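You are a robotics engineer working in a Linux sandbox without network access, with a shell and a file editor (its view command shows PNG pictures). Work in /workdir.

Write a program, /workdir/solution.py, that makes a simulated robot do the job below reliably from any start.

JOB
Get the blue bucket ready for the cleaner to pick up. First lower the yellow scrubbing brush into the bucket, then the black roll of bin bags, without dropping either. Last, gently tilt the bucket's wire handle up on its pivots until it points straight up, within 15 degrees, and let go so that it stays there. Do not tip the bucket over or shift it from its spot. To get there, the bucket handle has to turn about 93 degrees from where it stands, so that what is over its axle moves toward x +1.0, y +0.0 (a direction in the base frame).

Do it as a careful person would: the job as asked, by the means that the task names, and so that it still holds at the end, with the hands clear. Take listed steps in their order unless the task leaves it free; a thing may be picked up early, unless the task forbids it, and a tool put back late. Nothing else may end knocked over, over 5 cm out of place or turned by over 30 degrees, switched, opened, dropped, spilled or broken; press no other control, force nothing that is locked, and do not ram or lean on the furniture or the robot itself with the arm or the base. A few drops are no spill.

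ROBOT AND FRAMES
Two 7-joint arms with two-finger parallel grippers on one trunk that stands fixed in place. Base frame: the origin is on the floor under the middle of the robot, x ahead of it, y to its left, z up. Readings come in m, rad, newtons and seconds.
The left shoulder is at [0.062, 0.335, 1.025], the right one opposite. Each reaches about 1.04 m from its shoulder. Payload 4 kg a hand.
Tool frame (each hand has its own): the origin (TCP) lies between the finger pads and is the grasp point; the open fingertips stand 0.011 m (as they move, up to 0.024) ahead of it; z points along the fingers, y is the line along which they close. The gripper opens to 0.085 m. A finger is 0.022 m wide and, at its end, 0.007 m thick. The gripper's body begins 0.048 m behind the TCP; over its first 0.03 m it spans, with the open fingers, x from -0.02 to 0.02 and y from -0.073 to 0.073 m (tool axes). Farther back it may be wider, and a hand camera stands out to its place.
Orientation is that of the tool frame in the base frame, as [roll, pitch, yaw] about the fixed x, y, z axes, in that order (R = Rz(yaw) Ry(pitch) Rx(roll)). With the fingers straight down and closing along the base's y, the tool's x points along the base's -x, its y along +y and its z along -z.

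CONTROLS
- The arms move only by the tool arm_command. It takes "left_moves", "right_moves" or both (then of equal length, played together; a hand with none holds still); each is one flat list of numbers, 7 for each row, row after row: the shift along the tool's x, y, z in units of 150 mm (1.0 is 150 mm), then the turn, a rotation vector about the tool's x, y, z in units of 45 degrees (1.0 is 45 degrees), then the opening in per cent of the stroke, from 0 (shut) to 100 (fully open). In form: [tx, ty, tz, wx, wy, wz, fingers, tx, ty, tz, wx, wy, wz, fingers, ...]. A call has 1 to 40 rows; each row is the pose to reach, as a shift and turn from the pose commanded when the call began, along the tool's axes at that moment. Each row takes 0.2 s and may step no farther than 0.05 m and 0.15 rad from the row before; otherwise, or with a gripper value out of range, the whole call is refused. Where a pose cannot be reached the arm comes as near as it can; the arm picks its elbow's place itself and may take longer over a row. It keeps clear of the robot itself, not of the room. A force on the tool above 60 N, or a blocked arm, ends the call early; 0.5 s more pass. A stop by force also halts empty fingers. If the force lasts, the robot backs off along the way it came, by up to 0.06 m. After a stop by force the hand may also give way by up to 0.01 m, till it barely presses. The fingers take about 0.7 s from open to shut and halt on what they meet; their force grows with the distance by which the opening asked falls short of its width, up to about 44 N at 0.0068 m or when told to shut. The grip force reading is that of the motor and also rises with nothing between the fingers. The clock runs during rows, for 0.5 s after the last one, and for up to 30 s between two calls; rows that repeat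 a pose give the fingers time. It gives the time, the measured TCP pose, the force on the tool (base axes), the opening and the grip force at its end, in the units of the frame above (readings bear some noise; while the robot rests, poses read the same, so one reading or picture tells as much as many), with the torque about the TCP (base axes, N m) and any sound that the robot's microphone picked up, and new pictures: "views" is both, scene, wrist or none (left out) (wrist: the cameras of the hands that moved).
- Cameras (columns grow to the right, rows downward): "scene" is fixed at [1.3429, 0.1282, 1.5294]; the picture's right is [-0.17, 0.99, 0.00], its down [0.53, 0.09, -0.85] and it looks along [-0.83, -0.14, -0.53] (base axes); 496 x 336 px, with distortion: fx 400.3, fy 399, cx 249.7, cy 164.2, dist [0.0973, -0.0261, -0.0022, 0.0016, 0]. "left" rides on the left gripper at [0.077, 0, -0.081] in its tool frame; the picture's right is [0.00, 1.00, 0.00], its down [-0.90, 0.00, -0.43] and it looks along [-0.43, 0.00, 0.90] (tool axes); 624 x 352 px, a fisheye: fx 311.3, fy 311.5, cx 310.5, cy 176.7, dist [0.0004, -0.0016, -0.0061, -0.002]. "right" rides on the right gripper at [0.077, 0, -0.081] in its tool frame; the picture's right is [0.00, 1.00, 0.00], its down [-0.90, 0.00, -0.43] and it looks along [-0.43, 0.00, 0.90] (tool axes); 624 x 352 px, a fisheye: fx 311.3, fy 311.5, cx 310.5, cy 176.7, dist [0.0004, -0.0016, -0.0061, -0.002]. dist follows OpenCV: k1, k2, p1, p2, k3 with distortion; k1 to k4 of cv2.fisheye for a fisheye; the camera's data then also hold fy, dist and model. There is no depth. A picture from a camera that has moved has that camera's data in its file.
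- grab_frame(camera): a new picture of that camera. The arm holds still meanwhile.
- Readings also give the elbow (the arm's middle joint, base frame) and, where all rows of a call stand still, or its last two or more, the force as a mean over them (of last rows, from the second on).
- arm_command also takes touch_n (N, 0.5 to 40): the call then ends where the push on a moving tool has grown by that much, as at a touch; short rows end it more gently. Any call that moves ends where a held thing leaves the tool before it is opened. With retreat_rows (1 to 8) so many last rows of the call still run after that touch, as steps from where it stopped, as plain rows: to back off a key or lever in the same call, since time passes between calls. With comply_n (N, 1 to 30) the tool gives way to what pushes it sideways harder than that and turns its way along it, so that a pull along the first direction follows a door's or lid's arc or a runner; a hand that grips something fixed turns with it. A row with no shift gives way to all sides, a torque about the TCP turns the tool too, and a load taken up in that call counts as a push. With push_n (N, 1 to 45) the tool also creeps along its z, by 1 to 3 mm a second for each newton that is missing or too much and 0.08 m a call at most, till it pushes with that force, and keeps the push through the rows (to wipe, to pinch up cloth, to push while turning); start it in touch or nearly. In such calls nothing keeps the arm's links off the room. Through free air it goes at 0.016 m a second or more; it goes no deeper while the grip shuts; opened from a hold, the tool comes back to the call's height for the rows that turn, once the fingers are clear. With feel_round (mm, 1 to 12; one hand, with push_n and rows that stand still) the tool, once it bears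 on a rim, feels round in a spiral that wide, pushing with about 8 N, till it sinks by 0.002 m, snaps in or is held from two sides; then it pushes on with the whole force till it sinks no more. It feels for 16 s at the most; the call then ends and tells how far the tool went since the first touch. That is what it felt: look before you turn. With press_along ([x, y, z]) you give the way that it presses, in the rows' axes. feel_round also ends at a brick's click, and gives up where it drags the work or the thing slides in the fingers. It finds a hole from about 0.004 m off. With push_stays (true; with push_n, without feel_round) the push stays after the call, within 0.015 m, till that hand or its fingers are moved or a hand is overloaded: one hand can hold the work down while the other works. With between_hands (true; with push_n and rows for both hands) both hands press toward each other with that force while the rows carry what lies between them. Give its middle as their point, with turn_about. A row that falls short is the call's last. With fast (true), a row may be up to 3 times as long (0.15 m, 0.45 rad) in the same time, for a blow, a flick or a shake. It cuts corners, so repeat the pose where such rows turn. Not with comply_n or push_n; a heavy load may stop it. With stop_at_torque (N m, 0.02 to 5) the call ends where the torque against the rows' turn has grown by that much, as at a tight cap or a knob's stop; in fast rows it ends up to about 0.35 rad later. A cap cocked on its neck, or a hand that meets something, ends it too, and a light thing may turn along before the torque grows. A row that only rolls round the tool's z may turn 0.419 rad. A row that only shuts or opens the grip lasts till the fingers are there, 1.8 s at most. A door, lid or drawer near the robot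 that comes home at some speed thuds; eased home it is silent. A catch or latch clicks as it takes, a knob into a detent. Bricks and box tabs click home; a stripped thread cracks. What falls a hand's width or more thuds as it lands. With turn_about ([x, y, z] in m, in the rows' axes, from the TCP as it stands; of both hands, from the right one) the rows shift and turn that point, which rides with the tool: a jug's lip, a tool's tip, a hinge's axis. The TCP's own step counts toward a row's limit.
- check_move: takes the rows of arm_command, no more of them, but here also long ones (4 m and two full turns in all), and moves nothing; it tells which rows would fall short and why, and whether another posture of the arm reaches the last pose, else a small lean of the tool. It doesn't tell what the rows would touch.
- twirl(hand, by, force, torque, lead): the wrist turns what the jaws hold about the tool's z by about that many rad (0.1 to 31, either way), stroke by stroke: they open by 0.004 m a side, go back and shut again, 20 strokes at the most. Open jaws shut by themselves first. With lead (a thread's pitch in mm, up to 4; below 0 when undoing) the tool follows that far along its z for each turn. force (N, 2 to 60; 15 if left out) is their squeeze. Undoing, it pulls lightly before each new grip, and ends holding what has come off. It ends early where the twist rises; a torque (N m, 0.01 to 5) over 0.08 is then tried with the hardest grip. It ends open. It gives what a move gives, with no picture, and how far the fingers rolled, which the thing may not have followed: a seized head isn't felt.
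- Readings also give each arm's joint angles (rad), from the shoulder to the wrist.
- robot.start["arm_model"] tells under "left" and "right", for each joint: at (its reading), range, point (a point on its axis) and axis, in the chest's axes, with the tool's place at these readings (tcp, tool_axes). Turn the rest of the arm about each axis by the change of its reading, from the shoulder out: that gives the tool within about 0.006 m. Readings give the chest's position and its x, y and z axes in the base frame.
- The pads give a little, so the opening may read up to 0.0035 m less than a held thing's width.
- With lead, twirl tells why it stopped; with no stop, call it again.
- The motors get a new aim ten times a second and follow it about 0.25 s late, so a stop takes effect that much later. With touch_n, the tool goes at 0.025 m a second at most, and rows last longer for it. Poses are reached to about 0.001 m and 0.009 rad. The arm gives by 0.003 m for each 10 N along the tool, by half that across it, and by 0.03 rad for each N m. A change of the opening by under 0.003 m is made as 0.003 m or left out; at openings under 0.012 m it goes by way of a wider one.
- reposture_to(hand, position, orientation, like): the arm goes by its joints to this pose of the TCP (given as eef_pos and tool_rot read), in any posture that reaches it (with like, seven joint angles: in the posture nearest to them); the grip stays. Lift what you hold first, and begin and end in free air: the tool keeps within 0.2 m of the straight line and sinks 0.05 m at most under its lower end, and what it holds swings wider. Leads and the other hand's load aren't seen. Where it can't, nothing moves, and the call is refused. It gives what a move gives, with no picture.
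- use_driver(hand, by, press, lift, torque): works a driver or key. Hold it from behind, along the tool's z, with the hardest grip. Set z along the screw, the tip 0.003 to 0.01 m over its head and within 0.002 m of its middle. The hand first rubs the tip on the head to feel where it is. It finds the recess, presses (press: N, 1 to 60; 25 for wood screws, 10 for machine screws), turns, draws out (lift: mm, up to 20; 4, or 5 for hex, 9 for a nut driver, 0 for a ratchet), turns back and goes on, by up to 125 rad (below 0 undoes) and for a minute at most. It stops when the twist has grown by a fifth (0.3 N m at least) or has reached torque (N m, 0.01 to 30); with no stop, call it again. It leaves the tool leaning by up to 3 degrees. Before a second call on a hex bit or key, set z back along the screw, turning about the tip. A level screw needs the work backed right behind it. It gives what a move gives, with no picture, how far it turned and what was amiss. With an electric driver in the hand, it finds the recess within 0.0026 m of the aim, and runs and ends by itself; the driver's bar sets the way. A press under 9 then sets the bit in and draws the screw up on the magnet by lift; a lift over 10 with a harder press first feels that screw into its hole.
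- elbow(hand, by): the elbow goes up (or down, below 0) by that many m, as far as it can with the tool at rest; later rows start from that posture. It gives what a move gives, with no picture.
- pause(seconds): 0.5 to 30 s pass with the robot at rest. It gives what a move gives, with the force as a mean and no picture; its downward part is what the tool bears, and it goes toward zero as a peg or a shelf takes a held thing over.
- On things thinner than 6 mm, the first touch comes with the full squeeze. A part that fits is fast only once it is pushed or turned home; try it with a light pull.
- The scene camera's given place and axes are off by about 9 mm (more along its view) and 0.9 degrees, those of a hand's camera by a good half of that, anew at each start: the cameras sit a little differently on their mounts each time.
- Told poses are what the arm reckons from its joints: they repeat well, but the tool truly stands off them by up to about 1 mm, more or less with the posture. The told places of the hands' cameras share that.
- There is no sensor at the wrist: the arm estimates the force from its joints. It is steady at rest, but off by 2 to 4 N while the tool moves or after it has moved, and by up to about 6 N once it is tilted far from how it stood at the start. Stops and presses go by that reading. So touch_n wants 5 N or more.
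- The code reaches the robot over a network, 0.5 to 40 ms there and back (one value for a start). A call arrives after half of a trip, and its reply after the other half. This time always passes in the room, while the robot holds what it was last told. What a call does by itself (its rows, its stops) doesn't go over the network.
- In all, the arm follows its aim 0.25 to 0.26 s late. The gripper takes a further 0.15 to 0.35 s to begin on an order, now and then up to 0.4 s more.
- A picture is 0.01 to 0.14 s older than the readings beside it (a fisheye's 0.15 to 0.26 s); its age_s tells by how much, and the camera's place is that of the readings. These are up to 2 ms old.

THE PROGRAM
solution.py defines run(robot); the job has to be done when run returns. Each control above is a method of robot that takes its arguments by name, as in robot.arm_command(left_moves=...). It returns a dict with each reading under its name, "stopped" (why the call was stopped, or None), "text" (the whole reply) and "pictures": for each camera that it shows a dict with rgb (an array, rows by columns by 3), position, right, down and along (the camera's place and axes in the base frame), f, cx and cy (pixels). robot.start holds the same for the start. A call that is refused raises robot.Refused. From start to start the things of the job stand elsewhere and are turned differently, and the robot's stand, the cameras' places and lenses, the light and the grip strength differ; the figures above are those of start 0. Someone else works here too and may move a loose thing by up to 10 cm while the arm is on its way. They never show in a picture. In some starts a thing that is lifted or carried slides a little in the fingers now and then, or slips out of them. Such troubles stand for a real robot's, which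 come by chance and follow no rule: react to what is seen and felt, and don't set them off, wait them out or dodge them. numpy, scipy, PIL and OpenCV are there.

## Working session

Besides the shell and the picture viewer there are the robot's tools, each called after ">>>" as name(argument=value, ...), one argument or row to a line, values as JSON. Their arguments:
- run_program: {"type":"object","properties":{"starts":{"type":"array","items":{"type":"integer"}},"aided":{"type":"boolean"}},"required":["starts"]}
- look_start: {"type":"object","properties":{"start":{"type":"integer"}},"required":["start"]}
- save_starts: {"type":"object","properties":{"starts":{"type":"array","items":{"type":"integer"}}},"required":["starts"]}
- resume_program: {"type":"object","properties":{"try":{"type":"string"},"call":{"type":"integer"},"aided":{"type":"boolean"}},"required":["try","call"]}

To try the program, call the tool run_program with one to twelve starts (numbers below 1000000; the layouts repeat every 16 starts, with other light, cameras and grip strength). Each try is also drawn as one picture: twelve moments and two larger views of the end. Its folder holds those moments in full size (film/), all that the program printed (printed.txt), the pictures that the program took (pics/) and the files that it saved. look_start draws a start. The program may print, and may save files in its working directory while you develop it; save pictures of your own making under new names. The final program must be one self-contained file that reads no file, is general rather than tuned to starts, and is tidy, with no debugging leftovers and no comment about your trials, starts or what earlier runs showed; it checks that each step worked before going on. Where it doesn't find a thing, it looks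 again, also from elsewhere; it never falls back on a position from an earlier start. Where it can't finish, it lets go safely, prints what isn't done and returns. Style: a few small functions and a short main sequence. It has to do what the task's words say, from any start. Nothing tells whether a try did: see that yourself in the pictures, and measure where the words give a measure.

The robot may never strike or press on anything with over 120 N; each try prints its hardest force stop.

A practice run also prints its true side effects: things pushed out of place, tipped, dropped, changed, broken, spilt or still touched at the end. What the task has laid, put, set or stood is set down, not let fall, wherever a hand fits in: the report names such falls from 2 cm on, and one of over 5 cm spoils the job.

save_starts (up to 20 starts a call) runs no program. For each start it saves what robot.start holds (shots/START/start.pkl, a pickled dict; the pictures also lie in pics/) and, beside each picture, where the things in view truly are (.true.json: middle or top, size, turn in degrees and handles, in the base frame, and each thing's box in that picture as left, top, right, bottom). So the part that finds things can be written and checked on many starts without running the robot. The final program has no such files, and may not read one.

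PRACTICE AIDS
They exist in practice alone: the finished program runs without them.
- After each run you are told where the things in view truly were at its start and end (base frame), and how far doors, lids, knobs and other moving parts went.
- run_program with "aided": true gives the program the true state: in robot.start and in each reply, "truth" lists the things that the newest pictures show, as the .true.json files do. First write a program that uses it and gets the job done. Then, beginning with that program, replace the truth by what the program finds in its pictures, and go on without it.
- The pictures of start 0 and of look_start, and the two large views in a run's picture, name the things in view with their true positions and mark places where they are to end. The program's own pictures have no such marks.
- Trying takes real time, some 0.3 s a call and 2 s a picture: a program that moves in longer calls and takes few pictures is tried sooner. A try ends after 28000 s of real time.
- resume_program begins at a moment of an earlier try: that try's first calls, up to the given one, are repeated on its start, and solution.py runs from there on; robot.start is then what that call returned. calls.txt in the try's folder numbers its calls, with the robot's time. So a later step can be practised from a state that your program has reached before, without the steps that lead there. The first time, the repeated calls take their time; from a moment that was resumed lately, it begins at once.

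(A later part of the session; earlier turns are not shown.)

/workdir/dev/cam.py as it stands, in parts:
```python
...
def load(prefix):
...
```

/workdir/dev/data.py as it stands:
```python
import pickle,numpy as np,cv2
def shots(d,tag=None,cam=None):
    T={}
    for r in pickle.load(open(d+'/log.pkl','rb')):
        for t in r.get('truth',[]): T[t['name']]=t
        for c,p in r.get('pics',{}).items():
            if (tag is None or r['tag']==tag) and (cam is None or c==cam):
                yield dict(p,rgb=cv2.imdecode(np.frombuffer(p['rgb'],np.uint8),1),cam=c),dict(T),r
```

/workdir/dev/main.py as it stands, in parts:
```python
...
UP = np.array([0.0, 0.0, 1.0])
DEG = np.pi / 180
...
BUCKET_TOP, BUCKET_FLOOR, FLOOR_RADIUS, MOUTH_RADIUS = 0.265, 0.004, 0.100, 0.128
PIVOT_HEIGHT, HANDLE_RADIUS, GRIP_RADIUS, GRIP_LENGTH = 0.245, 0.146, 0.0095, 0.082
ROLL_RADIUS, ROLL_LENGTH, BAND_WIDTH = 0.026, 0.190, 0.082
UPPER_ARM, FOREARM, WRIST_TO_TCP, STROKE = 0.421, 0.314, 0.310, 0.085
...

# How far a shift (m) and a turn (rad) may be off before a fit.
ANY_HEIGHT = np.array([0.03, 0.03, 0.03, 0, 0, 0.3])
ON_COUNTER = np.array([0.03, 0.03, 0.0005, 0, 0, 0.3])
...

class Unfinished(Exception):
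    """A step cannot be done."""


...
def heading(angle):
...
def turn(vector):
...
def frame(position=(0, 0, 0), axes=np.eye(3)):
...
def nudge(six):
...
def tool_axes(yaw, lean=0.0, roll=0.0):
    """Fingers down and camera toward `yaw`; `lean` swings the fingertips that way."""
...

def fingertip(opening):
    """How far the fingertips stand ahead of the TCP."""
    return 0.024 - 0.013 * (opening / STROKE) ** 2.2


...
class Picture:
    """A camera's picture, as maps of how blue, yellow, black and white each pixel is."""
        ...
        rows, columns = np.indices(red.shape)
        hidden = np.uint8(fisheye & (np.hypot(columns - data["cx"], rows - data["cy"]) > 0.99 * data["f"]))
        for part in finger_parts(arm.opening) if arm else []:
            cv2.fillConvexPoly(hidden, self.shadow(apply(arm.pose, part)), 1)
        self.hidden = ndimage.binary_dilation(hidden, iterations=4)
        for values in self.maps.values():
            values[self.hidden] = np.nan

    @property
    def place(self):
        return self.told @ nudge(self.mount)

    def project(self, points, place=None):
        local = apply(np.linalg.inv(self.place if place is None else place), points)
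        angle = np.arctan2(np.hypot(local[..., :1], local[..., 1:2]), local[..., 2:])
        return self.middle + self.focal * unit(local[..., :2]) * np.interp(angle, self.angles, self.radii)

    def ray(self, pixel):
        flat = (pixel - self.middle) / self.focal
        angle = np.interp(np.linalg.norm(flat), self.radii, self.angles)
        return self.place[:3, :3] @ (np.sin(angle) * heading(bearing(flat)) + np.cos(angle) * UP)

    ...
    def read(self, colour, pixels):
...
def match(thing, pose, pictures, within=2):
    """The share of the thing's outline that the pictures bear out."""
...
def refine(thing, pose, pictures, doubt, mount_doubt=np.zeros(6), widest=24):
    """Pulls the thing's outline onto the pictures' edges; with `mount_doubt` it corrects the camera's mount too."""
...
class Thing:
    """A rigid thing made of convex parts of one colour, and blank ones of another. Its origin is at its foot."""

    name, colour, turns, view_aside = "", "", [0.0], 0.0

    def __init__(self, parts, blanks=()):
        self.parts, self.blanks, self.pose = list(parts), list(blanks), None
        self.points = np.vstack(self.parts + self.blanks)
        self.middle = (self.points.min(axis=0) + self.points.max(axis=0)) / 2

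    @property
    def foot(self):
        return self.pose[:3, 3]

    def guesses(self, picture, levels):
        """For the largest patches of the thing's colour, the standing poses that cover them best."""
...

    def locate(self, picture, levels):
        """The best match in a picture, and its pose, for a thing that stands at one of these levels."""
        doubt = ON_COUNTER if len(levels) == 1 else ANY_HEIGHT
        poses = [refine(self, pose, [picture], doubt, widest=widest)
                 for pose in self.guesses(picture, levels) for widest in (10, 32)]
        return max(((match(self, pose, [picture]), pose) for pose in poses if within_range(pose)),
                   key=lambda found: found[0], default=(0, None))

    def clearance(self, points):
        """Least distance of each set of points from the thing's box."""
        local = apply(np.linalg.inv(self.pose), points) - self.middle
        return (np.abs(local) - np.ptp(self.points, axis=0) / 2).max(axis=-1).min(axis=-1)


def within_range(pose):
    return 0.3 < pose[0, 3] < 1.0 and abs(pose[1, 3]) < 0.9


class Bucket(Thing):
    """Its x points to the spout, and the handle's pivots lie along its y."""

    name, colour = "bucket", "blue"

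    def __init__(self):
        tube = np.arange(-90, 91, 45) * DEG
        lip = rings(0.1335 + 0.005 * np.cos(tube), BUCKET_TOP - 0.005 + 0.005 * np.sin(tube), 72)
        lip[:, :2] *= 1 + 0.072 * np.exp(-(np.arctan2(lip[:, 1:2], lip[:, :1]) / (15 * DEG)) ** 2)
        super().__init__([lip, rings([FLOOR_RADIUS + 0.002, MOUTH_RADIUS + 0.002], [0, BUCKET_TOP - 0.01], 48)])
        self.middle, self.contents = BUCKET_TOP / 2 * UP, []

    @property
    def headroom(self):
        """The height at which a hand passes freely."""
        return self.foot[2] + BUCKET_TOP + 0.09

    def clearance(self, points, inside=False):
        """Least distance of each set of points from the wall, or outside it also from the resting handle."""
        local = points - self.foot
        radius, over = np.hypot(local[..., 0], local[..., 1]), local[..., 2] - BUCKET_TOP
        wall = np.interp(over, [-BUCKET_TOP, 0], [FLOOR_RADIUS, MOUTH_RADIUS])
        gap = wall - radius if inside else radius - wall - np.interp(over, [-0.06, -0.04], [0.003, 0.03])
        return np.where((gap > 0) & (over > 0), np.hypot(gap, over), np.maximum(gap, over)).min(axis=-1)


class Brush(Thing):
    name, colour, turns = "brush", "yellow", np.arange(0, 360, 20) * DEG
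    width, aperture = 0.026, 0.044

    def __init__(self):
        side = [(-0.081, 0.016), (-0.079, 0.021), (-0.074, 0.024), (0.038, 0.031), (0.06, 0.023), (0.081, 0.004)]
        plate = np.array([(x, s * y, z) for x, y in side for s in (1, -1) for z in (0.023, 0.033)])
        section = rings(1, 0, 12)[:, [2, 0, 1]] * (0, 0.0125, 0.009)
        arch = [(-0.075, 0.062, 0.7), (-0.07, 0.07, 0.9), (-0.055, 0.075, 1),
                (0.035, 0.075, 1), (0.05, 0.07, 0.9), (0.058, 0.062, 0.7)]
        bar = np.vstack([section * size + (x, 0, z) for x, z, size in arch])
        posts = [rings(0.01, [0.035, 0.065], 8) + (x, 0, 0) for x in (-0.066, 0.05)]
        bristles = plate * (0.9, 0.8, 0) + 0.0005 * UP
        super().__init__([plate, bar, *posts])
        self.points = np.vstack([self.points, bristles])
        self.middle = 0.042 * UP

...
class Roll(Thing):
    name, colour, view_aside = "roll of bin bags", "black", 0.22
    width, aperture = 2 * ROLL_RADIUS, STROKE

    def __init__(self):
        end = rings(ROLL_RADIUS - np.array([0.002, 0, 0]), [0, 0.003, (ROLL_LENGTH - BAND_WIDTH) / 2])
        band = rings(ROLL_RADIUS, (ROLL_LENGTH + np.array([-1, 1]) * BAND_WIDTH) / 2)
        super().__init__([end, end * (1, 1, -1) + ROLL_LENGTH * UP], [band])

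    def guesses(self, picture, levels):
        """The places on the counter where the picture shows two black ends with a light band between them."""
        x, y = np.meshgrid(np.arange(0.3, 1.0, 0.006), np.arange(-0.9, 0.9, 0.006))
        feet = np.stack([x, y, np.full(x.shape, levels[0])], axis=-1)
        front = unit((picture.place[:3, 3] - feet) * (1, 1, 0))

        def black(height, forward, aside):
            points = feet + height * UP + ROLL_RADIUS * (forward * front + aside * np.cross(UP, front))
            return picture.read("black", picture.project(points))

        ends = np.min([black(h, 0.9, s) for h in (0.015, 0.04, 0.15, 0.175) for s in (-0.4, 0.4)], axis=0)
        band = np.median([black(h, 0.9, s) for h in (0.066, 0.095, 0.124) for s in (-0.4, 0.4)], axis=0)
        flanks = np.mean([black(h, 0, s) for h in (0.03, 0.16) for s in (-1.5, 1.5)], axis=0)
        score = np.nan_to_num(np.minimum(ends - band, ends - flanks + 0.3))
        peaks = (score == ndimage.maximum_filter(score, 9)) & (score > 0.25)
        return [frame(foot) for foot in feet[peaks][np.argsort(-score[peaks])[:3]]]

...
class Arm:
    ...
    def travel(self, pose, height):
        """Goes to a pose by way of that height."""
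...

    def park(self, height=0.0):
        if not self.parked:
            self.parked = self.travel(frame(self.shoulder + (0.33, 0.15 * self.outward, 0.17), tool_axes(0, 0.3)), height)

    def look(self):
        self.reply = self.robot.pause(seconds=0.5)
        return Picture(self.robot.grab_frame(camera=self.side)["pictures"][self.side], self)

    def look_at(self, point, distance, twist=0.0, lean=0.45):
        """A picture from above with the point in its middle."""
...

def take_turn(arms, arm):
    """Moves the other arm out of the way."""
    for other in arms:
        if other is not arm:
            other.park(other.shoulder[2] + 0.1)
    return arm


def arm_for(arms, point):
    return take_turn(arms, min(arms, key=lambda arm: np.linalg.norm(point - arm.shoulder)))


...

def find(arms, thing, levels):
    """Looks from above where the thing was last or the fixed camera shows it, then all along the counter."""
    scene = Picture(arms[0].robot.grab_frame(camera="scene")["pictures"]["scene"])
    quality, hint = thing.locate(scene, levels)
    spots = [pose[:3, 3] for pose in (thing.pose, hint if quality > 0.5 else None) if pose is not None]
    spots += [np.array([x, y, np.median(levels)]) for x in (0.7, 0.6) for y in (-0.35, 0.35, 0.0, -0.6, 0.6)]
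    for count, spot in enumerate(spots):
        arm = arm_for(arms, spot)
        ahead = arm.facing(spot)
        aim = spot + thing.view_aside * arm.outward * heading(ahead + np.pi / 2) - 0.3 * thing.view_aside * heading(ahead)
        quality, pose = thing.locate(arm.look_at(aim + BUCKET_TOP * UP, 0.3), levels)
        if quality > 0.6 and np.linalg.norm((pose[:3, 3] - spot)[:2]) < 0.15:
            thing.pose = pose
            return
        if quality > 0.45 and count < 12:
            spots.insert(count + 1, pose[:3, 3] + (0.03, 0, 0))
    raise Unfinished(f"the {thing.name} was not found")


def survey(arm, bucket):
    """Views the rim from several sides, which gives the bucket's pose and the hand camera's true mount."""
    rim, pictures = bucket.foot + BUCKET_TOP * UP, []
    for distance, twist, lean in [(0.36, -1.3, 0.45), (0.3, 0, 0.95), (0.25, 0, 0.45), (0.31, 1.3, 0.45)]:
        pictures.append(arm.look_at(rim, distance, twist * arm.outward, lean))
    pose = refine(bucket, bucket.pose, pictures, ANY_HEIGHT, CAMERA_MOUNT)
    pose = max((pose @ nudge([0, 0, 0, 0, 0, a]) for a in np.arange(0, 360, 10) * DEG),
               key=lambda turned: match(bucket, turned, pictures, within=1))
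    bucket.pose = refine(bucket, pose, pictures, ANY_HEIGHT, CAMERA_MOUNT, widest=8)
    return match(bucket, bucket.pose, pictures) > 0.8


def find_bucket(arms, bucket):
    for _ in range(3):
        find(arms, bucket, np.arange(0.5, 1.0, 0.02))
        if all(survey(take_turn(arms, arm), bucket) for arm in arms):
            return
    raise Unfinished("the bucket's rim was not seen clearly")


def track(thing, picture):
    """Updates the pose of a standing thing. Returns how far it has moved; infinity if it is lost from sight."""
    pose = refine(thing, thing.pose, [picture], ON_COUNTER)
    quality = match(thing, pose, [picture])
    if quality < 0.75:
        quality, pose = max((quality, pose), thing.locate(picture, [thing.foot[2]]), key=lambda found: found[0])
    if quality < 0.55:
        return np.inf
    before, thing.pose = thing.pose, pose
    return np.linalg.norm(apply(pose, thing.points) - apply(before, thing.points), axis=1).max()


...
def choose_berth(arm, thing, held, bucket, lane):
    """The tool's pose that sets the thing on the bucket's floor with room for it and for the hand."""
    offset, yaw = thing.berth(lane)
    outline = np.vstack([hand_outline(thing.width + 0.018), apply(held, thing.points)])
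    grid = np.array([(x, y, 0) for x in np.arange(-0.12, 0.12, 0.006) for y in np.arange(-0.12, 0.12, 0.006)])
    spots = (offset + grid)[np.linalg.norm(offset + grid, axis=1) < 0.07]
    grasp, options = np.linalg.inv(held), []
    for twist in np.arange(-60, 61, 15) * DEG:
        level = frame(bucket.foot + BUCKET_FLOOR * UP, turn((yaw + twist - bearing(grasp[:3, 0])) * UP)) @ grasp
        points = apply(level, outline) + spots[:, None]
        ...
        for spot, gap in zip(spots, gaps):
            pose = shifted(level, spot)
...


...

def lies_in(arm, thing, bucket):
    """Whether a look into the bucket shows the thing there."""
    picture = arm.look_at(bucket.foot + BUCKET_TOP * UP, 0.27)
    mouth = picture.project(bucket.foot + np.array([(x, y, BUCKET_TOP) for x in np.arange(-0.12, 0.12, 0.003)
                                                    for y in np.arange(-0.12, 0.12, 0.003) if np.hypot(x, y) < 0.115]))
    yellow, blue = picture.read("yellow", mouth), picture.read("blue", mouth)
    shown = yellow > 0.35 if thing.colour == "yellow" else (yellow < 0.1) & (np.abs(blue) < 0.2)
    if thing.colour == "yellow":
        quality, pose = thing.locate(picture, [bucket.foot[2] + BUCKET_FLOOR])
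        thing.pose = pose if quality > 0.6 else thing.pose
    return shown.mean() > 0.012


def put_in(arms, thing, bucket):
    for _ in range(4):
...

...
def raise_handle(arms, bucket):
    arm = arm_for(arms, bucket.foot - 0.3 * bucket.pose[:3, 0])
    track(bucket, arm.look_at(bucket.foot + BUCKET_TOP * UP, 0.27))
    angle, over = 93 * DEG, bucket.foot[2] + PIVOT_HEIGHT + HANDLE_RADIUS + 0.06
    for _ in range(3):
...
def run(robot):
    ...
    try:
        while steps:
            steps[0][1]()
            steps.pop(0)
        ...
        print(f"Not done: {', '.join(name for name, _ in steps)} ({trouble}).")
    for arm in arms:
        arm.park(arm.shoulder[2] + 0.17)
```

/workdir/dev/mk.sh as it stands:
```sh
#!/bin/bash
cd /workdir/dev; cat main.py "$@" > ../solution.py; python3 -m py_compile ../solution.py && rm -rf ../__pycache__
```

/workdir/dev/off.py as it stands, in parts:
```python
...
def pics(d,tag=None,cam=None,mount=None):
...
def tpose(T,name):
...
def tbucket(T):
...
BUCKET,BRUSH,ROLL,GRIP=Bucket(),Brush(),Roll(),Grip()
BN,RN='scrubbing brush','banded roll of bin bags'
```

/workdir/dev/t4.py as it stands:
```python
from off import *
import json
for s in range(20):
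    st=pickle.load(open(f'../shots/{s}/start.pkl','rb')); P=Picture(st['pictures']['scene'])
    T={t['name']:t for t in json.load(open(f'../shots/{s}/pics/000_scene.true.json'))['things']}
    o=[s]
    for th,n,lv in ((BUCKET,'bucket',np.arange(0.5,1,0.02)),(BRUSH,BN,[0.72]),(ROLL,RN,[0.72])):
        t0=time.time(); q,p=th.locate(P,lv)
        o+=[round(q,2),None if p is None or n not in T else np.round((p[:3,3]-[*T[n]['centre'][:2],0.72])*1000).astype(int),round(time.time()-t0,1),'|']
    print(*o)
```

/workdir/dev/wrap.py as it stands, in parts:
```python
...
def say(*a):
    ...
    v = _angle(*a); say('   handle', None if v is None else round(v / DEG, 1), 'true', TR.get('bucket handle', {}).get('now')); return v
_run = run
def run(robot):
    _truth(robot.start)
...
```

View /workdir/pics/z.png

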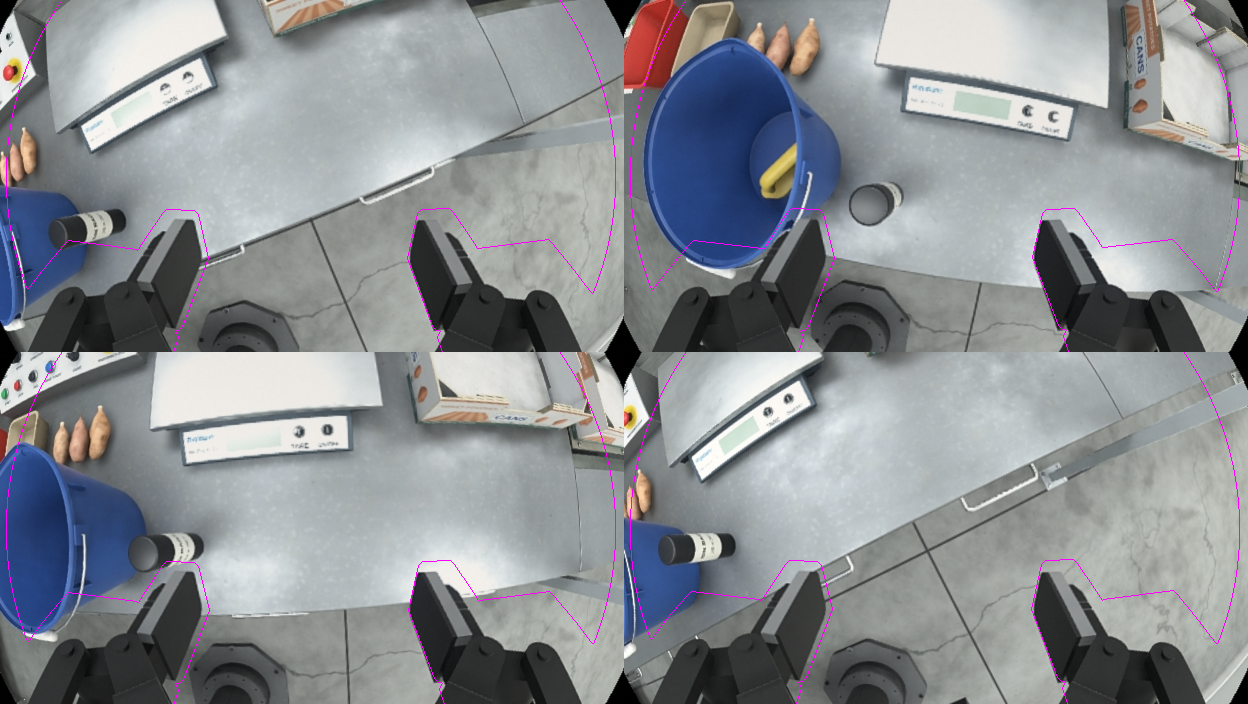

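```bash
cd /workdir; python3 - <<'E'
import pickle,numpy as np
st=pickle.load(open('shots/13/start.pkl','rb'))
for s in ('left','right'): print(s,st['arm_model'][s])
for k in range(20):
    st=pickle.load(open(f'shots/{k}/start.pkl','rb')); print(k,st['left_eef_pos'],st['right_eef_pos'],np.round(st['left_joint angles'],1),np.round(st['right_joint angles'],1),np.round(st['right_elbow'],2))
E
```

```text
left {'at': [0.58469, 0.21799, -0.11327, 1.04493, 0.02653, 1.87989, 2.45411], 'range': [[-3.05433, 3.05433], [-2.19911, 2.19911], [-3.05433, 3.05433], [0.03491, 2.53073], [-3.05433, 3.05433], [-2.04204, 2.04204], [-3.05433, 3.05433]], 'point': [[0.06, 0.33, -0.1284], [0.063, 0.3345, 0.0], [0.1044, 0.3147, 0.2054], [0.1383, 0.2847, 0.411], [0.2877, 0.1538, 0.4745], [0.3655, 0.0896, 0.5067], [0.3655, 0.0896, 0.3393]], 'axis': [[0.0, 0.0, -1.0], [0.5519, 0.8339, 0.0], [0.1804, -0.1194, 0.9763], [0.6404, 0.7677, -0.0244], [0.7363, -0.6045, 0.3042], [0.6343, 0.7731, 0.0009], [0.0006, 0.0007, -1.0]], 'slides': [False, False, False, False, False, False, False], 'tcp': [0.3656, 0.0897, 0.1972], 'tool_axes': [[-1.0, -0.0004, -0.0006], [-0.0004, 1.0, 0.0007], [0.0006, 0.0007, -1.0]]}
right {'at': [1.43379, -0.159, 0.81734, 1.38754, 0.1199, 1.85773, 2.55237], 'range': [[-3.05433, 3.05433], [-2.19911, 2.19911], [-3.05433, 3.05433], [0.03491, 2.53073], [-3.05433, 3.05433], [-2.04204, 2.04204], [-3.05433, 3.05433]], 'point': [[0.06, -0.33, -0.1284], [0.0653, -0.3307, 0.0], [0.0671, -0.3646, 0.2077], [0.0588, -0.3925, 0.4162], [0.2213, -0.2765, 0.4766], [0.3056, -0.2201, 0.507], [0.306, -0.2195, 0.3395]], 'axis': [[0.0, 0.0, 1.0], [-0.9906, 0.1366, 0.0], [0.0216, 0.1569, -0.9874], [-0.5795, 0.8068, 0.1155], [-0.7971, -0.5315, -0.2865], [-0.555, 0.8319, 0.0008], [-0.0025, -0.0027, 1.0]],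 'slides': [False, False, False, False, False, False, False], 'tcp': [0.3063, -0.2191, 0.1975], 'tool_axes': [[-1.0, 0.0009, -0.0025], [0.0009, 1.0, 0.0027], [0.0025, 0.0027, -1.0]]}
0 [0.3454, 0.1499, 1.2222] [0.3541, -0.1272, 1.2227] [ 0.4  0.1 -0.1  1.2  0.   1.9  2.6] [ 0.5  0.1 -0.1  1.1  0.   1.9  2.5] [ 0.11 -0.31  1.44]
1 [0.3483, 0.1415, 1.2221] [0.3455, -0.1477, 1.2565] [ 0.5  0.1 -0.1  1.2  0.   1.9  2.6] [ 0.4  0.1 -0.1  1.   0.   2.   2.6] [ 0.11 -0.31  1.44]
2 [0.3555, 0.1227, 1.2224] [0.355, -0.1245, 1.2216] [ 0.6  0.1 -0.1  1.1  0.   1.9  2.5] [ 0.5  0.1 -0.1  1.1  0.   1.9  2.5] [ 0.11 -0.3   1.44]
3 [0.3385, 0.1636, 1.222] [0.3693, -0.0735, 1.2225] [ 0.5  0.1  0.   1.2 -0.   1.8  2.6] [ 0.7  0.2 -0.   1.   0.   1.9  2.4] [ 0.14 -0.27  1.43]
4 [0.3151, 0.5699, 1.2221] [0.3575, -0.1179, 1.2221] [-0.5  0.1  0.3  1.2 -0.   1.9 -2.3] [ 0.6  0.2 -0.   1.1  0.   1.9  2.5] [ 0.12 -0.3   1.44]
5 [0.3281, 0.1844, 1.222] [0.3676, -0.0783, 1.2221] [ 0.5  0.  -0.   1.3  0.   1.8  2.6] [ 0.7  0.2 -0.   1.   0.   1.9  2.5] [ 0.14 -0.27  1.43]
6 [0.3292, 0.1825, 1.2218] [0.3587, -0.1133, 1.2498] [0.5 0.  0.  1.3 0.  1.8 2.6] [ 0.5  0.2 -0.2  1.   0.   2.   2.5] [ 0.13 -0.3   1.44]
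7 [0.3656, 0.0901, 1.2223] [0.3271, -0.1848, 1.2225] [ 0.6  0.2 -0.   1.   0.   1.9  2.5] [0.5 0.  0.  1.3 0.  1.8 2.6] [ 0.06 -0.33  1.45]
8 [0.3341, 0.173, 1.2218] [0.341, -0.1607, 1.2222] [0.6 0.  0.  1.3 0.  1.8 2.6] [ 0.5  0.1 -0.   1.2  0.   1.8  2.6] [ 0.09 -0.32  1.44]
9 [0.3543, 0.1269, 1.222] [0.3475, -0.1446, 1.2226] [ 0.6  0.1 -0.1  1.1  0.   1.9  2.5] [ 0.5  0.1 -0.1  1.2  0.   1.9  2.6] [ 0.1  -0.32  1.44]
10 [0.3106, 0.5733, 1.2216] [0.3434, -0.1534, 1.222] [-0.2  0.1  0.7  1.2 -0.1  1.9 -2.3] [ 0.5  0.1 -0.   1.2  0.   1.9  2.6] [ 0.09 -0.32  1.44]
11 [0.3275, 0.1848, 1.2216] [0.3608, -0.1066, 1.2218] [0.6 0.  0.1 1.3 0.  1.8 2.6] [ 0.6  0.2 -0.   1.1  0.   1.9  2.5] [ 0.12 -0.29  1.44]
12 [0.3637, 0.0943, 1.2218] [0.3514, -0.2971, 1.2218] [ 0.5  0.2 -0.2  1.1  0.   1.9  2.5] [ 1.9 -0.4  1.1  1.3  0.4  2.   2.5] [ 0.13 -0.48  1.41]
13 [0.3657, 0.0897, 1.2219] [0.3062, -0.2192, 1.2223] [ 0.6  0.2 -0.1  1.   0.   1.9  2.5] [ 1.4 -0.2  0.8  1.4  0.1  1.9  2.6] [ 0.06 -0.39  1.44]
14 [0.316, 0.2045, 1.222] [0.3559, -0.1221, 1.2221] [ 0.6 -0.   0.2  1.3  0.   1.8  2.7] [ 0.6  0.1 -0.   1.1  0.   1.9  2.5] [ 0.11 -0.3   1.44]
15 [0.3461, 0.1464, 1.2437] [0.34, -0.1601, 1.2214] [ 0.4  0.1 -0.2  1.1  0.   1.9  2.6] [ 0.5  0.1 -0.   1.2  0.   1.8  2.6] [ 0.09 -0.32  1.44]
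16 [0.3334, 0.1739, 1.2224] [0.3362, -0.1692, 1.25] [0.5 0.  0.  1.3 0.  1.8 2.6] [ 0.5  0.1 -0.   1.1  0.   1.9  2.6] [ 0.09 -0.32  1.44]
17 [0.3482, 0.1438, 1.2216] [0.3381, -0.1644, 1.2511] [ 0.6  0.1 -0.   1.2  0.   1.9  2.6] [ 0.5  0.1 -0.   1.1  0.   1.9  2.6] [ 0.09 -0.32  1.44]
18 [0.3529, 0.13, 1.2529] [0.3584, -0.1133, 1.2222] [ 0.5  0.2 -0.2  1.   0.   2.   2.5] [ 0.6  0.2 -0.   1.1  0.   1.9  2.5] [ 0.12 -0.3   1.44]
19 [0.3439, 0.1532, 1.2224] [0.3656, -0.0883, 1.2217] [ 0.5  0.1 -0.1  1.2  0.   1.8  2.6] [ 0.6  0.2 -0.1  1.   0.   1.9  2.4] [ 0.14 -0.28  1.44]
```

```bash
cd /workdir; python3 - <<'E'
import pickle,numpy as np,glob
for d in ['005_start5','006_start10','006_start11','006_start13']:
    L=pickle.load(open('runs/'+d+'/log.pkl','rb')); print(d)
    for r in L:
        if r['tag']=='brush' or (r['tag']=='surveyL' and r['t']>18):
            b=[t for t in r.get('truth',[]) if t['name']=='scrubbing brush']
            print('  ',r['t'],r['left_eef_pos'],b and (b[0]['centre'],b[0]['yaw']),b and round(np.linalg.norm(np.array(b[0]['centre'])-r['left_eef_pos']),3))
E
head -30 runs/004_start0/calls.txt | cut -c1-100
```

```text
005_start5
   20.9 [0.6492, 0.0504, 1.1578] ([0.627, 0.343, 0.762], 12.0) 0.493
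   23.8 [0.5277, 0.3434, 1.1302] ([0.627, 0.343, 0.762], 12.0) 0.381
   25.6 [0.6225, 0.3421, 1.099] ([0.627, 0.343, 0.762], 12.0) 0.337
   27.1 [0.6216, 0.3414, 0.9985] ([0.627, 0.343, 0.762], 12.0) 0.237
   28.6 [0.6227, 0.3429, 0.9192] ([0.627, 0.343, 0.762], 12.0) 0.157
   30.0 [0.622, 0.3417, 0.8588] ([0.648, 0.3, 0.762], 13.0) 0.109
   31.4 [0.6436, 0.2984, 0.8593] ([0.649, 0.298, 0.762], 13.0) 0.097
   32.5 [0.6442, 0.2975, 0.8593] ([0.649, 0.298, 0.762], 13.0) 0.097
   34.5 [0.6443, 0.2963, 0.7983] ([0.649, 0.298, 0.762], 13.0) 0.037
   36.6 [0.6443, 0.296, 0.7988] ([0.65, 0.297, 0.762], 13.0) 0.037
006_start10
   20.5 [0.6156, 0.0528, 1.1436] ([0.759, 0.483, 0.762], 73.0) 0.593
   23.8 [0.68, 0.0804, 1.1696] ([0.759, 0.483, 0.762], 73.0) 0.578
   27.0 [0.6881, 0.0163, 1.1583] ([0.759, 0.483, 0.762], 73.0) 0.616
   30.7 [0.6598, 0.4836, 1.1316] ([0.759, 0.483, 0.762], 73.0) 0.383
   33.8 [0.7574, 0.4775, 1.1027] ([0.759, 0.483, 0.762], 73.0) 0.341
   35.3 [0.7571, 0.4781, 1.0034] ([0.759, 0.483, 0.762], 73.0) 0.241
   36.9 [0.7579, 0.4779, 0.9228] ([0.759, 0.483, 0.762], 73.0) 0.161
   38.2 [0.7419, 0.4635, 0.8579] ([0.744, 0.54, 0.762], 73.0) 0.123
   39.5 [0.7265, 0.5204, 0.8596] ([0.738, 0.561, 0.762], 73.0) 0.106
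   40.6 [0.7213, 0.5409, 0.8596] ([0.738, 0.561, 0.762], 73.0) 0.101
   42.6 [0.7368, 0.5567, 0.8021] ([0.738, 0.561, 0.762], 73.0) 0.04
   44.5 [0.7366, 0.5567, 0.8024] ([0.74, 0.561, 0.762], 70.0) 0.041
006_start11
   20.6 [0.6679, 0.0445, 1.1573] ([0.737, 0.45, 0.762], 51.0) 0.57
   24.1 [0.635, 0.4505, 1.1308] ([0.737, 0.45, 0.762], 51.0) 0.383
   26.7 [0.7338, 0.4468, 1.1034] ([0.737, 0.45, 0.762], 51.0) 0.341
   28.2 [0.734, 0.4449, 1.0023] ([0.737, 0.45, 0.762], 51.0) 0.24
   29.7 [0.734, 0.4465, 0.923] ([0.737, 0.45, 0.762], 51.0) 0.161
   31.2 [0.717, 0.4333, 0.8595] ([0.776, 0.508, 0.762], 50.0) 0.136
   32.7 [0.7561, 0.4925, 0.8597] ([0.776, 0.508, 0.762], 50.0) 0.101
   34.8 [0.7732, 0.5052, 0.8031] ([0.776, 0.508, 0.762], 50.0) 0.041
   36.9 [0.7732, 0.5049, 0.8034] ([0.776, 0.507, 0.762], 49.0) 0.042
006_start13
   20.3 [0.7001, -0.0581, 1.1555] ([0.735, 0.211, 0.762], -53.0) 0.478
   23.2 [0.6345, 0.2107, 1.1307] ([0.735, 0.211, 0.762], -53.0) 0.382
   26.0 [0.7319, 0.2156, 1.1017] ([0.735, 0.211, 0.762], -53.0) 0.34
   27.5 [0.7325, 0.2144, 1.0032] ([0.735, 0.211, 0.762], -53.0) 0.241
   29.0 [0.7317, 0.2154, 0.9232] ([0.735, 0.211, 0.762], -53.0) 0.161
   30.5 [0.7163, 0.2277, 0.8596] ([0.706, 0.159, 0.762], -56.0) 0.12
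   31.8 [0.6883, 0.1765, 0.8601] ([0.703, 0.153, 0.762], -56.0) 0.102
   32.9 [0.6845, 0.1697, 0.8597] ([0.703, 0.153, 0.762], -56.0) 0.101
   34.8 [0.7003, 0.1576, 0.8019] ([0.703, 0.153, 0.762], -56.0) 0.04
   36.9 [0.7002, 0.1576, 0.8023] ([0.703, 0.154, 0.762], -55.0) 0.041
1 6.7 s arm_command
2 10.8 s arm_command
3 14.2 s arm_command
4 17.6 s arm_command
5 20.8 s arm_command
6 23.9 s arm_command
7 26.2 s arm_command
8 27.9 s arm_command
9 29.4 s arm_command
10 30.7 s arm_command
11 32.6 s arm_command
12 35.0 s arm_command
13 36.3 s arm_command
14 39.6 s arm_command
15 43.3 s arm_command
16 46.6 s arm_command
17 49.3 s arm_command
18 51.3 s arm_command
19 54.9 s arm_command
20 56.3 s arm_command
21 61.0 s arm_command
22 66.3 s arm_command
23 69.6 s arm_command
24 72.9 s arm_command
25 76.2 s arm_command
26 79.2 s arm_command
27 81.1 s arm_command
28 82.6 s arm_command
29 84.2 s arm_command
30 86.1 s arm_command
```

```bash
cd /workdir/dev; cat > t5.py <<'E'
from off import *
E={}
for d in sorted(glob.glob('/workdir/runs/00[89]_*')):
    Ps=pics(d)
    for tag,th,n in (('pick_up:brush',BRUSH,BN),('pick_up:roll ',ROLL,RN)):
        L=[P for P in Ps if P.reply['tag']==tag][:2]
        for k,P in enumerate(L):
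            T=tpose(P.truth,n); p=refine(th,T,[P],np.array([.03,.03,.03,0,0,.3*(th is BRUSH)]),widest=10)
            E.setdefault((tag,k),[]).append([*(np.linalg.inv(T)@p)[:3,3]*1000,match(th,p,[P])])
    for P in Ps:
        if P.reply['tag'].startswith('lies_in'):
            b=tbucket(P.truth)[:3,3]
            mouth = P.project(b + np.array([(x, y, BUCKET_TOP) for x in np.arange(-0.12, 0.12, 0.003) for y in np.arange(-0.12, 0.12, 0.003) if np.hypot(x, y) < 0.115]))
            y,bl=P.read('yellow',mouth),P.read('blue',mouth)
            print(d[-8:],P.reply['tag'],'yellow %.3f grey %.3f'%((y>.35).mean(),((y<.1)&(abs(bl)<.2)).mean()),np.nanpercentile(bl,[8,20,50]))
for k,v in E.items(): print(k,np.mean(v,0),np.std(v,0))
E
python3 t5.py
```

```text
8_start0 lies_in:brush yellow 0.051 grey 0.006 [0.528 0.747 0.927]
8_start0 lies_in:roll  yellow 0.050 grey 0.034 [0.093 0.658 0.937]
8_start2 lies_in:brush yellow 0.051 grey 0.004 [0.415 0.589 0.787]
8_start2 lies_in:roll  yellow 0.053 grey 0.036 [-0.025  0.64   0.965]
_start10 lies_in:brush yellow 0.052 grey 0.006 [0.589 0.781 1.037]
_start10 lies_in:roll  yellow 0.052 grey 0.034 [0.087 0.771 1.156]
_start11 lies_in:brush yellow 0.049 grey 0.004 [0.517 0.682 0.862]
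_start11 lies_in:roll  yellow 0.053 grey 0.029 [0.18  0.697 0.962]
_start13 lies_in:brush yellow 0.053 grey 0.005 [0.691 0.88  1.148]
_start13 lies_in:roll  yellow 0.055 grey 0.003 [0.552 0.804 1.012]
_start13 lies_in:roll  yellow 0.055 grey 0.003 [0.557 0.814 1.021]
_start13 lies_in:roll  yellow 0.056 grey 0.003 [0.561 0.821 1.038]
_start13 lies_in:roll  yellow 0.054 grey 0.003 [0.559 0.804 1.014]
9_start3 lies_in:brush yellow 0.052 grey 0.003 [0.718 0.946 1.182]
9_start4 lies_in:brush yellow 0.051 grey 0.003 [0.61  0.882 1.094]
9_start4 lies_in:roll  yellow 0.051 grey 0.033 [0.11  0.723 1.008]
9_start5 lies_in:brush yellow 0.053 grey 0.003 [0.633 0.847 1.029]
9_start5 lies_in:roll  yellow 0.054 grey 0.035 [0.084 0.725 1.013]
('pick_up:brush', 0) [ 0.94   0.413 -3.544  0.983] [0.897 1.042 1.425 0.022]
('pick_up:brush', 1) [ 0.813  0.552 -2.501  0.968] [1.102 1.351 0.642 0.025]
('pick_up:roll ', 0) [ 0.053 -0.098 -4.326  1.   ] [1.133 0.878 0.73  0.   ]
('pick_up:roll ', 1) [-0.002  0.088 -3.21   0.941] [1.285 1.101 0.725 0.062]
```

```bash
cd /workdir/dev; python3 - <<'E'
s=open('main.py').read()
def rep(a,b):
    global s
    assert s.count(a)==1,(s.count(a),a)
    s=s.replace(a,b)
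def between(a,b,new):
    global s
    i=s.index(a); j=s.index(b,i); s=s[:i]+new+s[j:]
rep("ROLL_RADIUS, ROLL_LENGTH, BAND_WIDTH = 0.026, 0.190, 0.082","ROLL_RADIUS, ROLL_LENGTH, BAND_WIDTH = 0.0256, 0.190, 0.082")
rep("[0, 0.003, (ROLL_LENGTH - BAND_WIDTH) / 2]","[0, 0.004, (ROLL_LENGTH - BAND_WIDTH) / 2]")
rep("side = [(-0.081, 0.016), (-0.079, 0.021), (-0.074, 0.024), (0.038, 0.031), (0.06, 0.023), (0.081, 0.004)]","side = [(-0.079, 0.016), (-0.077, 0.021), (-0.072, 0.0235), (0.038, 0.0305), (0.06, 0.023), (0.081, 0.004)]")
rep("for z in (0.023, 0.033)]","for z in (0.022, 0.032)]")
between("# How far a shift","\n\nclass Unfinished","CAMERA_MOUNT_DOUBT = np.array([0.004, 0.004, 0.004, 0.007, 0.007, 0.007])\nRESTING_JOINTS = [-0.55, 0.25, 0.0, 1.2, 0.0, 1.4, 0.0]\n")
rep('''    name, colour, turns, view_aside = "", "", [0.0], 0.0
''','''    name, colour, turns, view_aside = "", "", [0.0], 0.0
    doubt = np.array([0.03, 0.03, 0.001, 0, 0, 0])
''')
between("    def locate(self","    def clearance",'''    def fit(self, picture, starts, levels):
        """The best match in a picture, and its pose, for a thing that stands at one of these levels."""
        doubt = self.doubt + (0, 0, 0.1 * np.ptp(levels), 0, 0, 0)
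        poses = [refine(self, pose, [picture], doubt, widest=widest) for pose in starts for widest in (10, 32)]
        poses = [pose for pose in poses if 0.3 < pose[0, 3] < 0.95]
        quality, pose = max(((match(self, pose, [picture]), pose) for pose in poses),
                            key=lambda found: found[0], default=(0, frame()))
        pose[2, 3] = np.clip(pose[2, 3], min(levels), max(levels))
        return quality, pose

    def locate(self, picture, levels):
        return self.fit(picture, self.guesses(picture, levels), levels)

''')
between("def within_range","class Bucket","")
rep('''    width, aperture = 0.026, 0.044
''','''    width, aperture, doubt = 0.026, 0.044, np.array([0.03, 0.03, 0.001, 0, 0, 0.3])
''')
rep('"roll of bin bags", "black", 0.22','"roll of bin bags", "black", 0.35')
rep("np.arange(0.3, 1.0, 0.006)","np.arange(0.3, 0.95, 0.006)")
rep("""        flanks = np.mean([black(h, 0, s) for h in (0.03, 0.16) for s in (-1.5, 1.5)], axis=0)
        score = np.nan_to_num(np.minimum(ends - band, ends - flanks + 0.3))""","""        flanks = np.mean([np.fmax(black(h, 0, -1.5), black(h, 0, 1.5)) for h in (0.03, 0.16)], axis=0)
        score = np.nan_to_num(np.minimum(ends - band, ends - flanks + 0.4))""")
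between("    def park(self","    def look(self",'''    def park(self):
        """Takes the hand out of the way, and brings the elbow back to the top."""
        if self.parked:
            return
        yaw = -RESTING_JOINTS[0] * self.outward
        rest = frame(self.shoulder + 0.505 * heading(yaw) + 0.15 * UP, tool_axes(yaw, 0.3))
        self.travel(rest, rest[2, 3])
        try:
            self.reply = self.robot.reposture_to(
                hand=self.side, position=rest[:3, 3].tolist(), like=RESTING_JOINTS,
                orientation=Rotation.from_matrix(rest[:3, :3]).as_euler("xyz").tolist())
        except self.robot.Refused:
            print(f"The {self.side} arm keeps its posture.")
        self.parked = True

''')
between("def take_turn","def arm_for",'''def take_turn(arms, arm):
    """Moves the other arm out of the way."""
    for other in arms:
        if other is not arm:
            other.park()
    return arm


''')
between("def find(arms","def find_bucket",'''def find(arms, thing, levels):
    """Looks from above where the thing was last or the fixed camera shows it, then all along the counter."""
    scene = Picture(arms[0].robot.grab_frame(camera="scene")["pictures"]["scene"])
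    quality, hint = thing.locate(scene, levels)
    spots = [pose[:3, 3] for pose in (hint if quality > 0.5 else None, thing.pose) if pose is not None]
    spots += [np.array([x, y, np.median(levels)]) for x in (0.7, 0.6) for y in (-0.3, 0.3, 0.0, -0.55, 0.55)]
    for count, spot in enumerate(spots):
        arm = arm_for(arms, spot)
        aside = thing.view_aside * arm.outward
        aim = arm.shoulder + turn(aside * UP) @ (spot - arm.shoulder) + BUCKET_TOP * UP
        quality, pose = thing.locate(arm.look_at(aim, 0.3, twist=-2 * aside), levels)
        if quality > 0.65 and np.linalg.norm((pose[:3, 3] - spot)[:2]) < 0.2:
            thing.pose = pose
            return
        if quality > 0.5 and count < 12:
            spots.insert(count + 1, pose[:3, 3] + 0.03 * heading(2.4 * count))
    raise Unfinished(f"the {thing.name} was not found")


def fit_rim(bucket, pictures, mount_doubt=np.zeros(6)):
    """Fits the bucket's place, height and the direction of its spout. Returns whether the pictures agree."""
    doubt = np.array([0.03, 0.03, 0.03 if mount_doubt.any() else 0, 0, 0, 0.1])
    pose = refine(bucket, bucket.pose, pictures, doubt, mount_doubt)
    pose = max((pose @ nudge([0, 0, 0, 0, 0, a]) for a in np.arange(0, 360, 10) * DEG),
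               key=lambda turned: match(bucket, turned, pictures, within=1))
    bucket.pose = refine(bucket, pose, pictures, doubt, mount_doubt, widest=8)
    return match(bucket, bucket.pose, pictures) > 0.8


def survey(arm, bucket):
    """Views the rim from several sides, which gives the bucket's pose and the hand camera's true mount."""
    views = [(0.36, -1.3, 0.45), (0.3, 0, 0.9), (0.25, 0, 0.45), (0.31, 1.3, 0.45)]
    pictures = [arm.look_at(bucket.rim, distance, twist * arm.outward, lean) for distance, twist, lean in views]
    return fit_rim(bucket, pictures, CAMERA_MOUNT_DOUBT)


''')
rep('''    @property
    def headroom(self):''','''    @property
    def rim(self):
        return self.foot + BUCKET_TOP * UP

    @property
    def headroom(self):''')
rep("return self.foot[2] + BUCKET_TOP + 0.09","return self.rim[2] + 0.09")
between("    pose = refine(thing, thing.pose, [picture], ON_COUNTER)","    if quality < 0.55",'''    levels = [thing.foot[2]]
    quality, pose = thing.fit(picture, [thing.pose], levels)
    if quality < 0.75:
        quality, pose = thing.fit(picture, [thing.pose, *thing.guesses(picture, levels)], levels)
''')
between("def lies_in","def put_in",'''def lies_in(arm, thing, bucket):
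    """Whether a look into the bucket shows the thing there."""
    picture = arm.look_at(bucket.rim, 0.27)
    mouth = picture.project(bucket.rim + disc(0.115, 0.003))
    yellow, blue = picture.read("yellow", mouth), picture.read("blue", mouth)
    shown = yellow > 0.35 if thing.colour == "yellow" else (yellow < 0.1) & (np.abs(blue) < 0.3 * np.nanmedian(blue))
    quality, pose = thing.locate(picture, [bucket.foot[2] + BUCKET_FLOOR])
    if quality > 0.8:
        thing.pose = pose
    return shown.mean() > 0.015


''')
rep('''def fingertip(opening)''','''def disc(radius, spacing):
    steps = np.arange(-radius, radius, spacing)
    return np.array([(x, y, 0) for x in steps for y in steps if np.hypot(x, y) < radius])


def fingertip(opening)''')
between("    grid = np.array([(x, y, 0)","    grasp, options","    spots = disc(0.07, 0.004)\n")
rep("    track(bucket, arm.look_at(bucket.foot + BUCKET_TOP * UP, 0.27))\n","    if not fit_rim(bucket, [arm.look_at(bucket.rim, 0.27)]):\n        find_bucket(arms, bucket)\n        take_turn(arms, arm)\n")
rep("        arm.park(arm.shoulder[2] + 0.17)","        arm.park()")
rep('''    for _ in range(3):
        find(arms, bucket''','''    for _ in range(3):
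        find(arms, bucket''')
rep('''    try:
        while steps:''','''    try:
        for arm in arms:
            arm.park()
        while steps:''')
open('main.py','w').write(s)
w=open('wrap.py').read()
w=w.replace("_run = run\n","""_park = Arm.park
def park(self):
    was = self.parked; _park(self)
    if not was: say('   parked', self.side, self.reply['t'], self.pose[:3, 3], np.round(self.reply[self.side + '_joint angles'], 2), self.reply['stopped'] or '')
Arm.park = park
_run = run
""")
open('wrap.py','w').write(w)
E
./mk.sh wrap.py; python3 t4.py | awk -F'|' '{print $3}' | tr '\n' ';'
python3 - <<'E'
import sys; sys.path.insert(0,'/workdir/dev')
from off import *
for P in pics('/workdir/runs/009_start3'):
    if P.reply['tag']=='find:roll ':
        q,p=ROLL.locate(P,[0.7205]); print(P.cam,round(q,2),p[:3,3])
E
```

```text
 0.86 [  9 -19   0] 0.1 ; 0.44 [10 36  0] 0.1 ; 0.85 [-11 -27   0] 0.1 ; 0.19 [106 569   0] 0.1 ; 0.85 [ 0 -1  0] 0.1 ; 0.75 [3 9 0] 0.2 ; 0.85 [  0 -25   0] 0.2 ; 0.87 [-14  38   0] 0.1 ; 0.39 [-215  880    0] 0.1 ; 0.87 [-11  -4   0] 0.1 ; 0.38 [136 839   0] 0.1 ; 0.7 [ 3 -1  0] 0.2 ; 0.61 [-13 -11   0] 0.1 ; 0.92 [-6 -7  0] 0.1 ; 0.83 [-22 -20   0] 0.1 ; 0.32 [-338  145    0] 0.1 ; 0.96 [-24 -24   0] 0.1 ; 0.85 [ 6 19  0] 0.1 ; 0.83 [11  6  0] 0.2 ; 0.56 [ 0 -4  0] 0.1 ;scene 0.43 [0.692 0.303 0.721]
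right 0.88 [ 0.688 -0.159  0.721]
left 0.26 [0.861 0.832 0.721]
right 0.7 [ 0.688 -0.154  0.721]
right 0.71 [ 0.689 -0.155  0.721]
right 0.2 [ 0.821 -0.26   0.721]
left 0 [0.    0.    0.721]
right 0.86 [ 0.688 -0.159  0.721]
right 0.74 [ 0.689 -0.155  0.721]
left 0 [0.    0.    0.721]
right 0.15 [ 0.922 -0.502  0.721]
right 0 [0.    0.    0.721]
left 0.3 [0.896 0.368 0.721]
```

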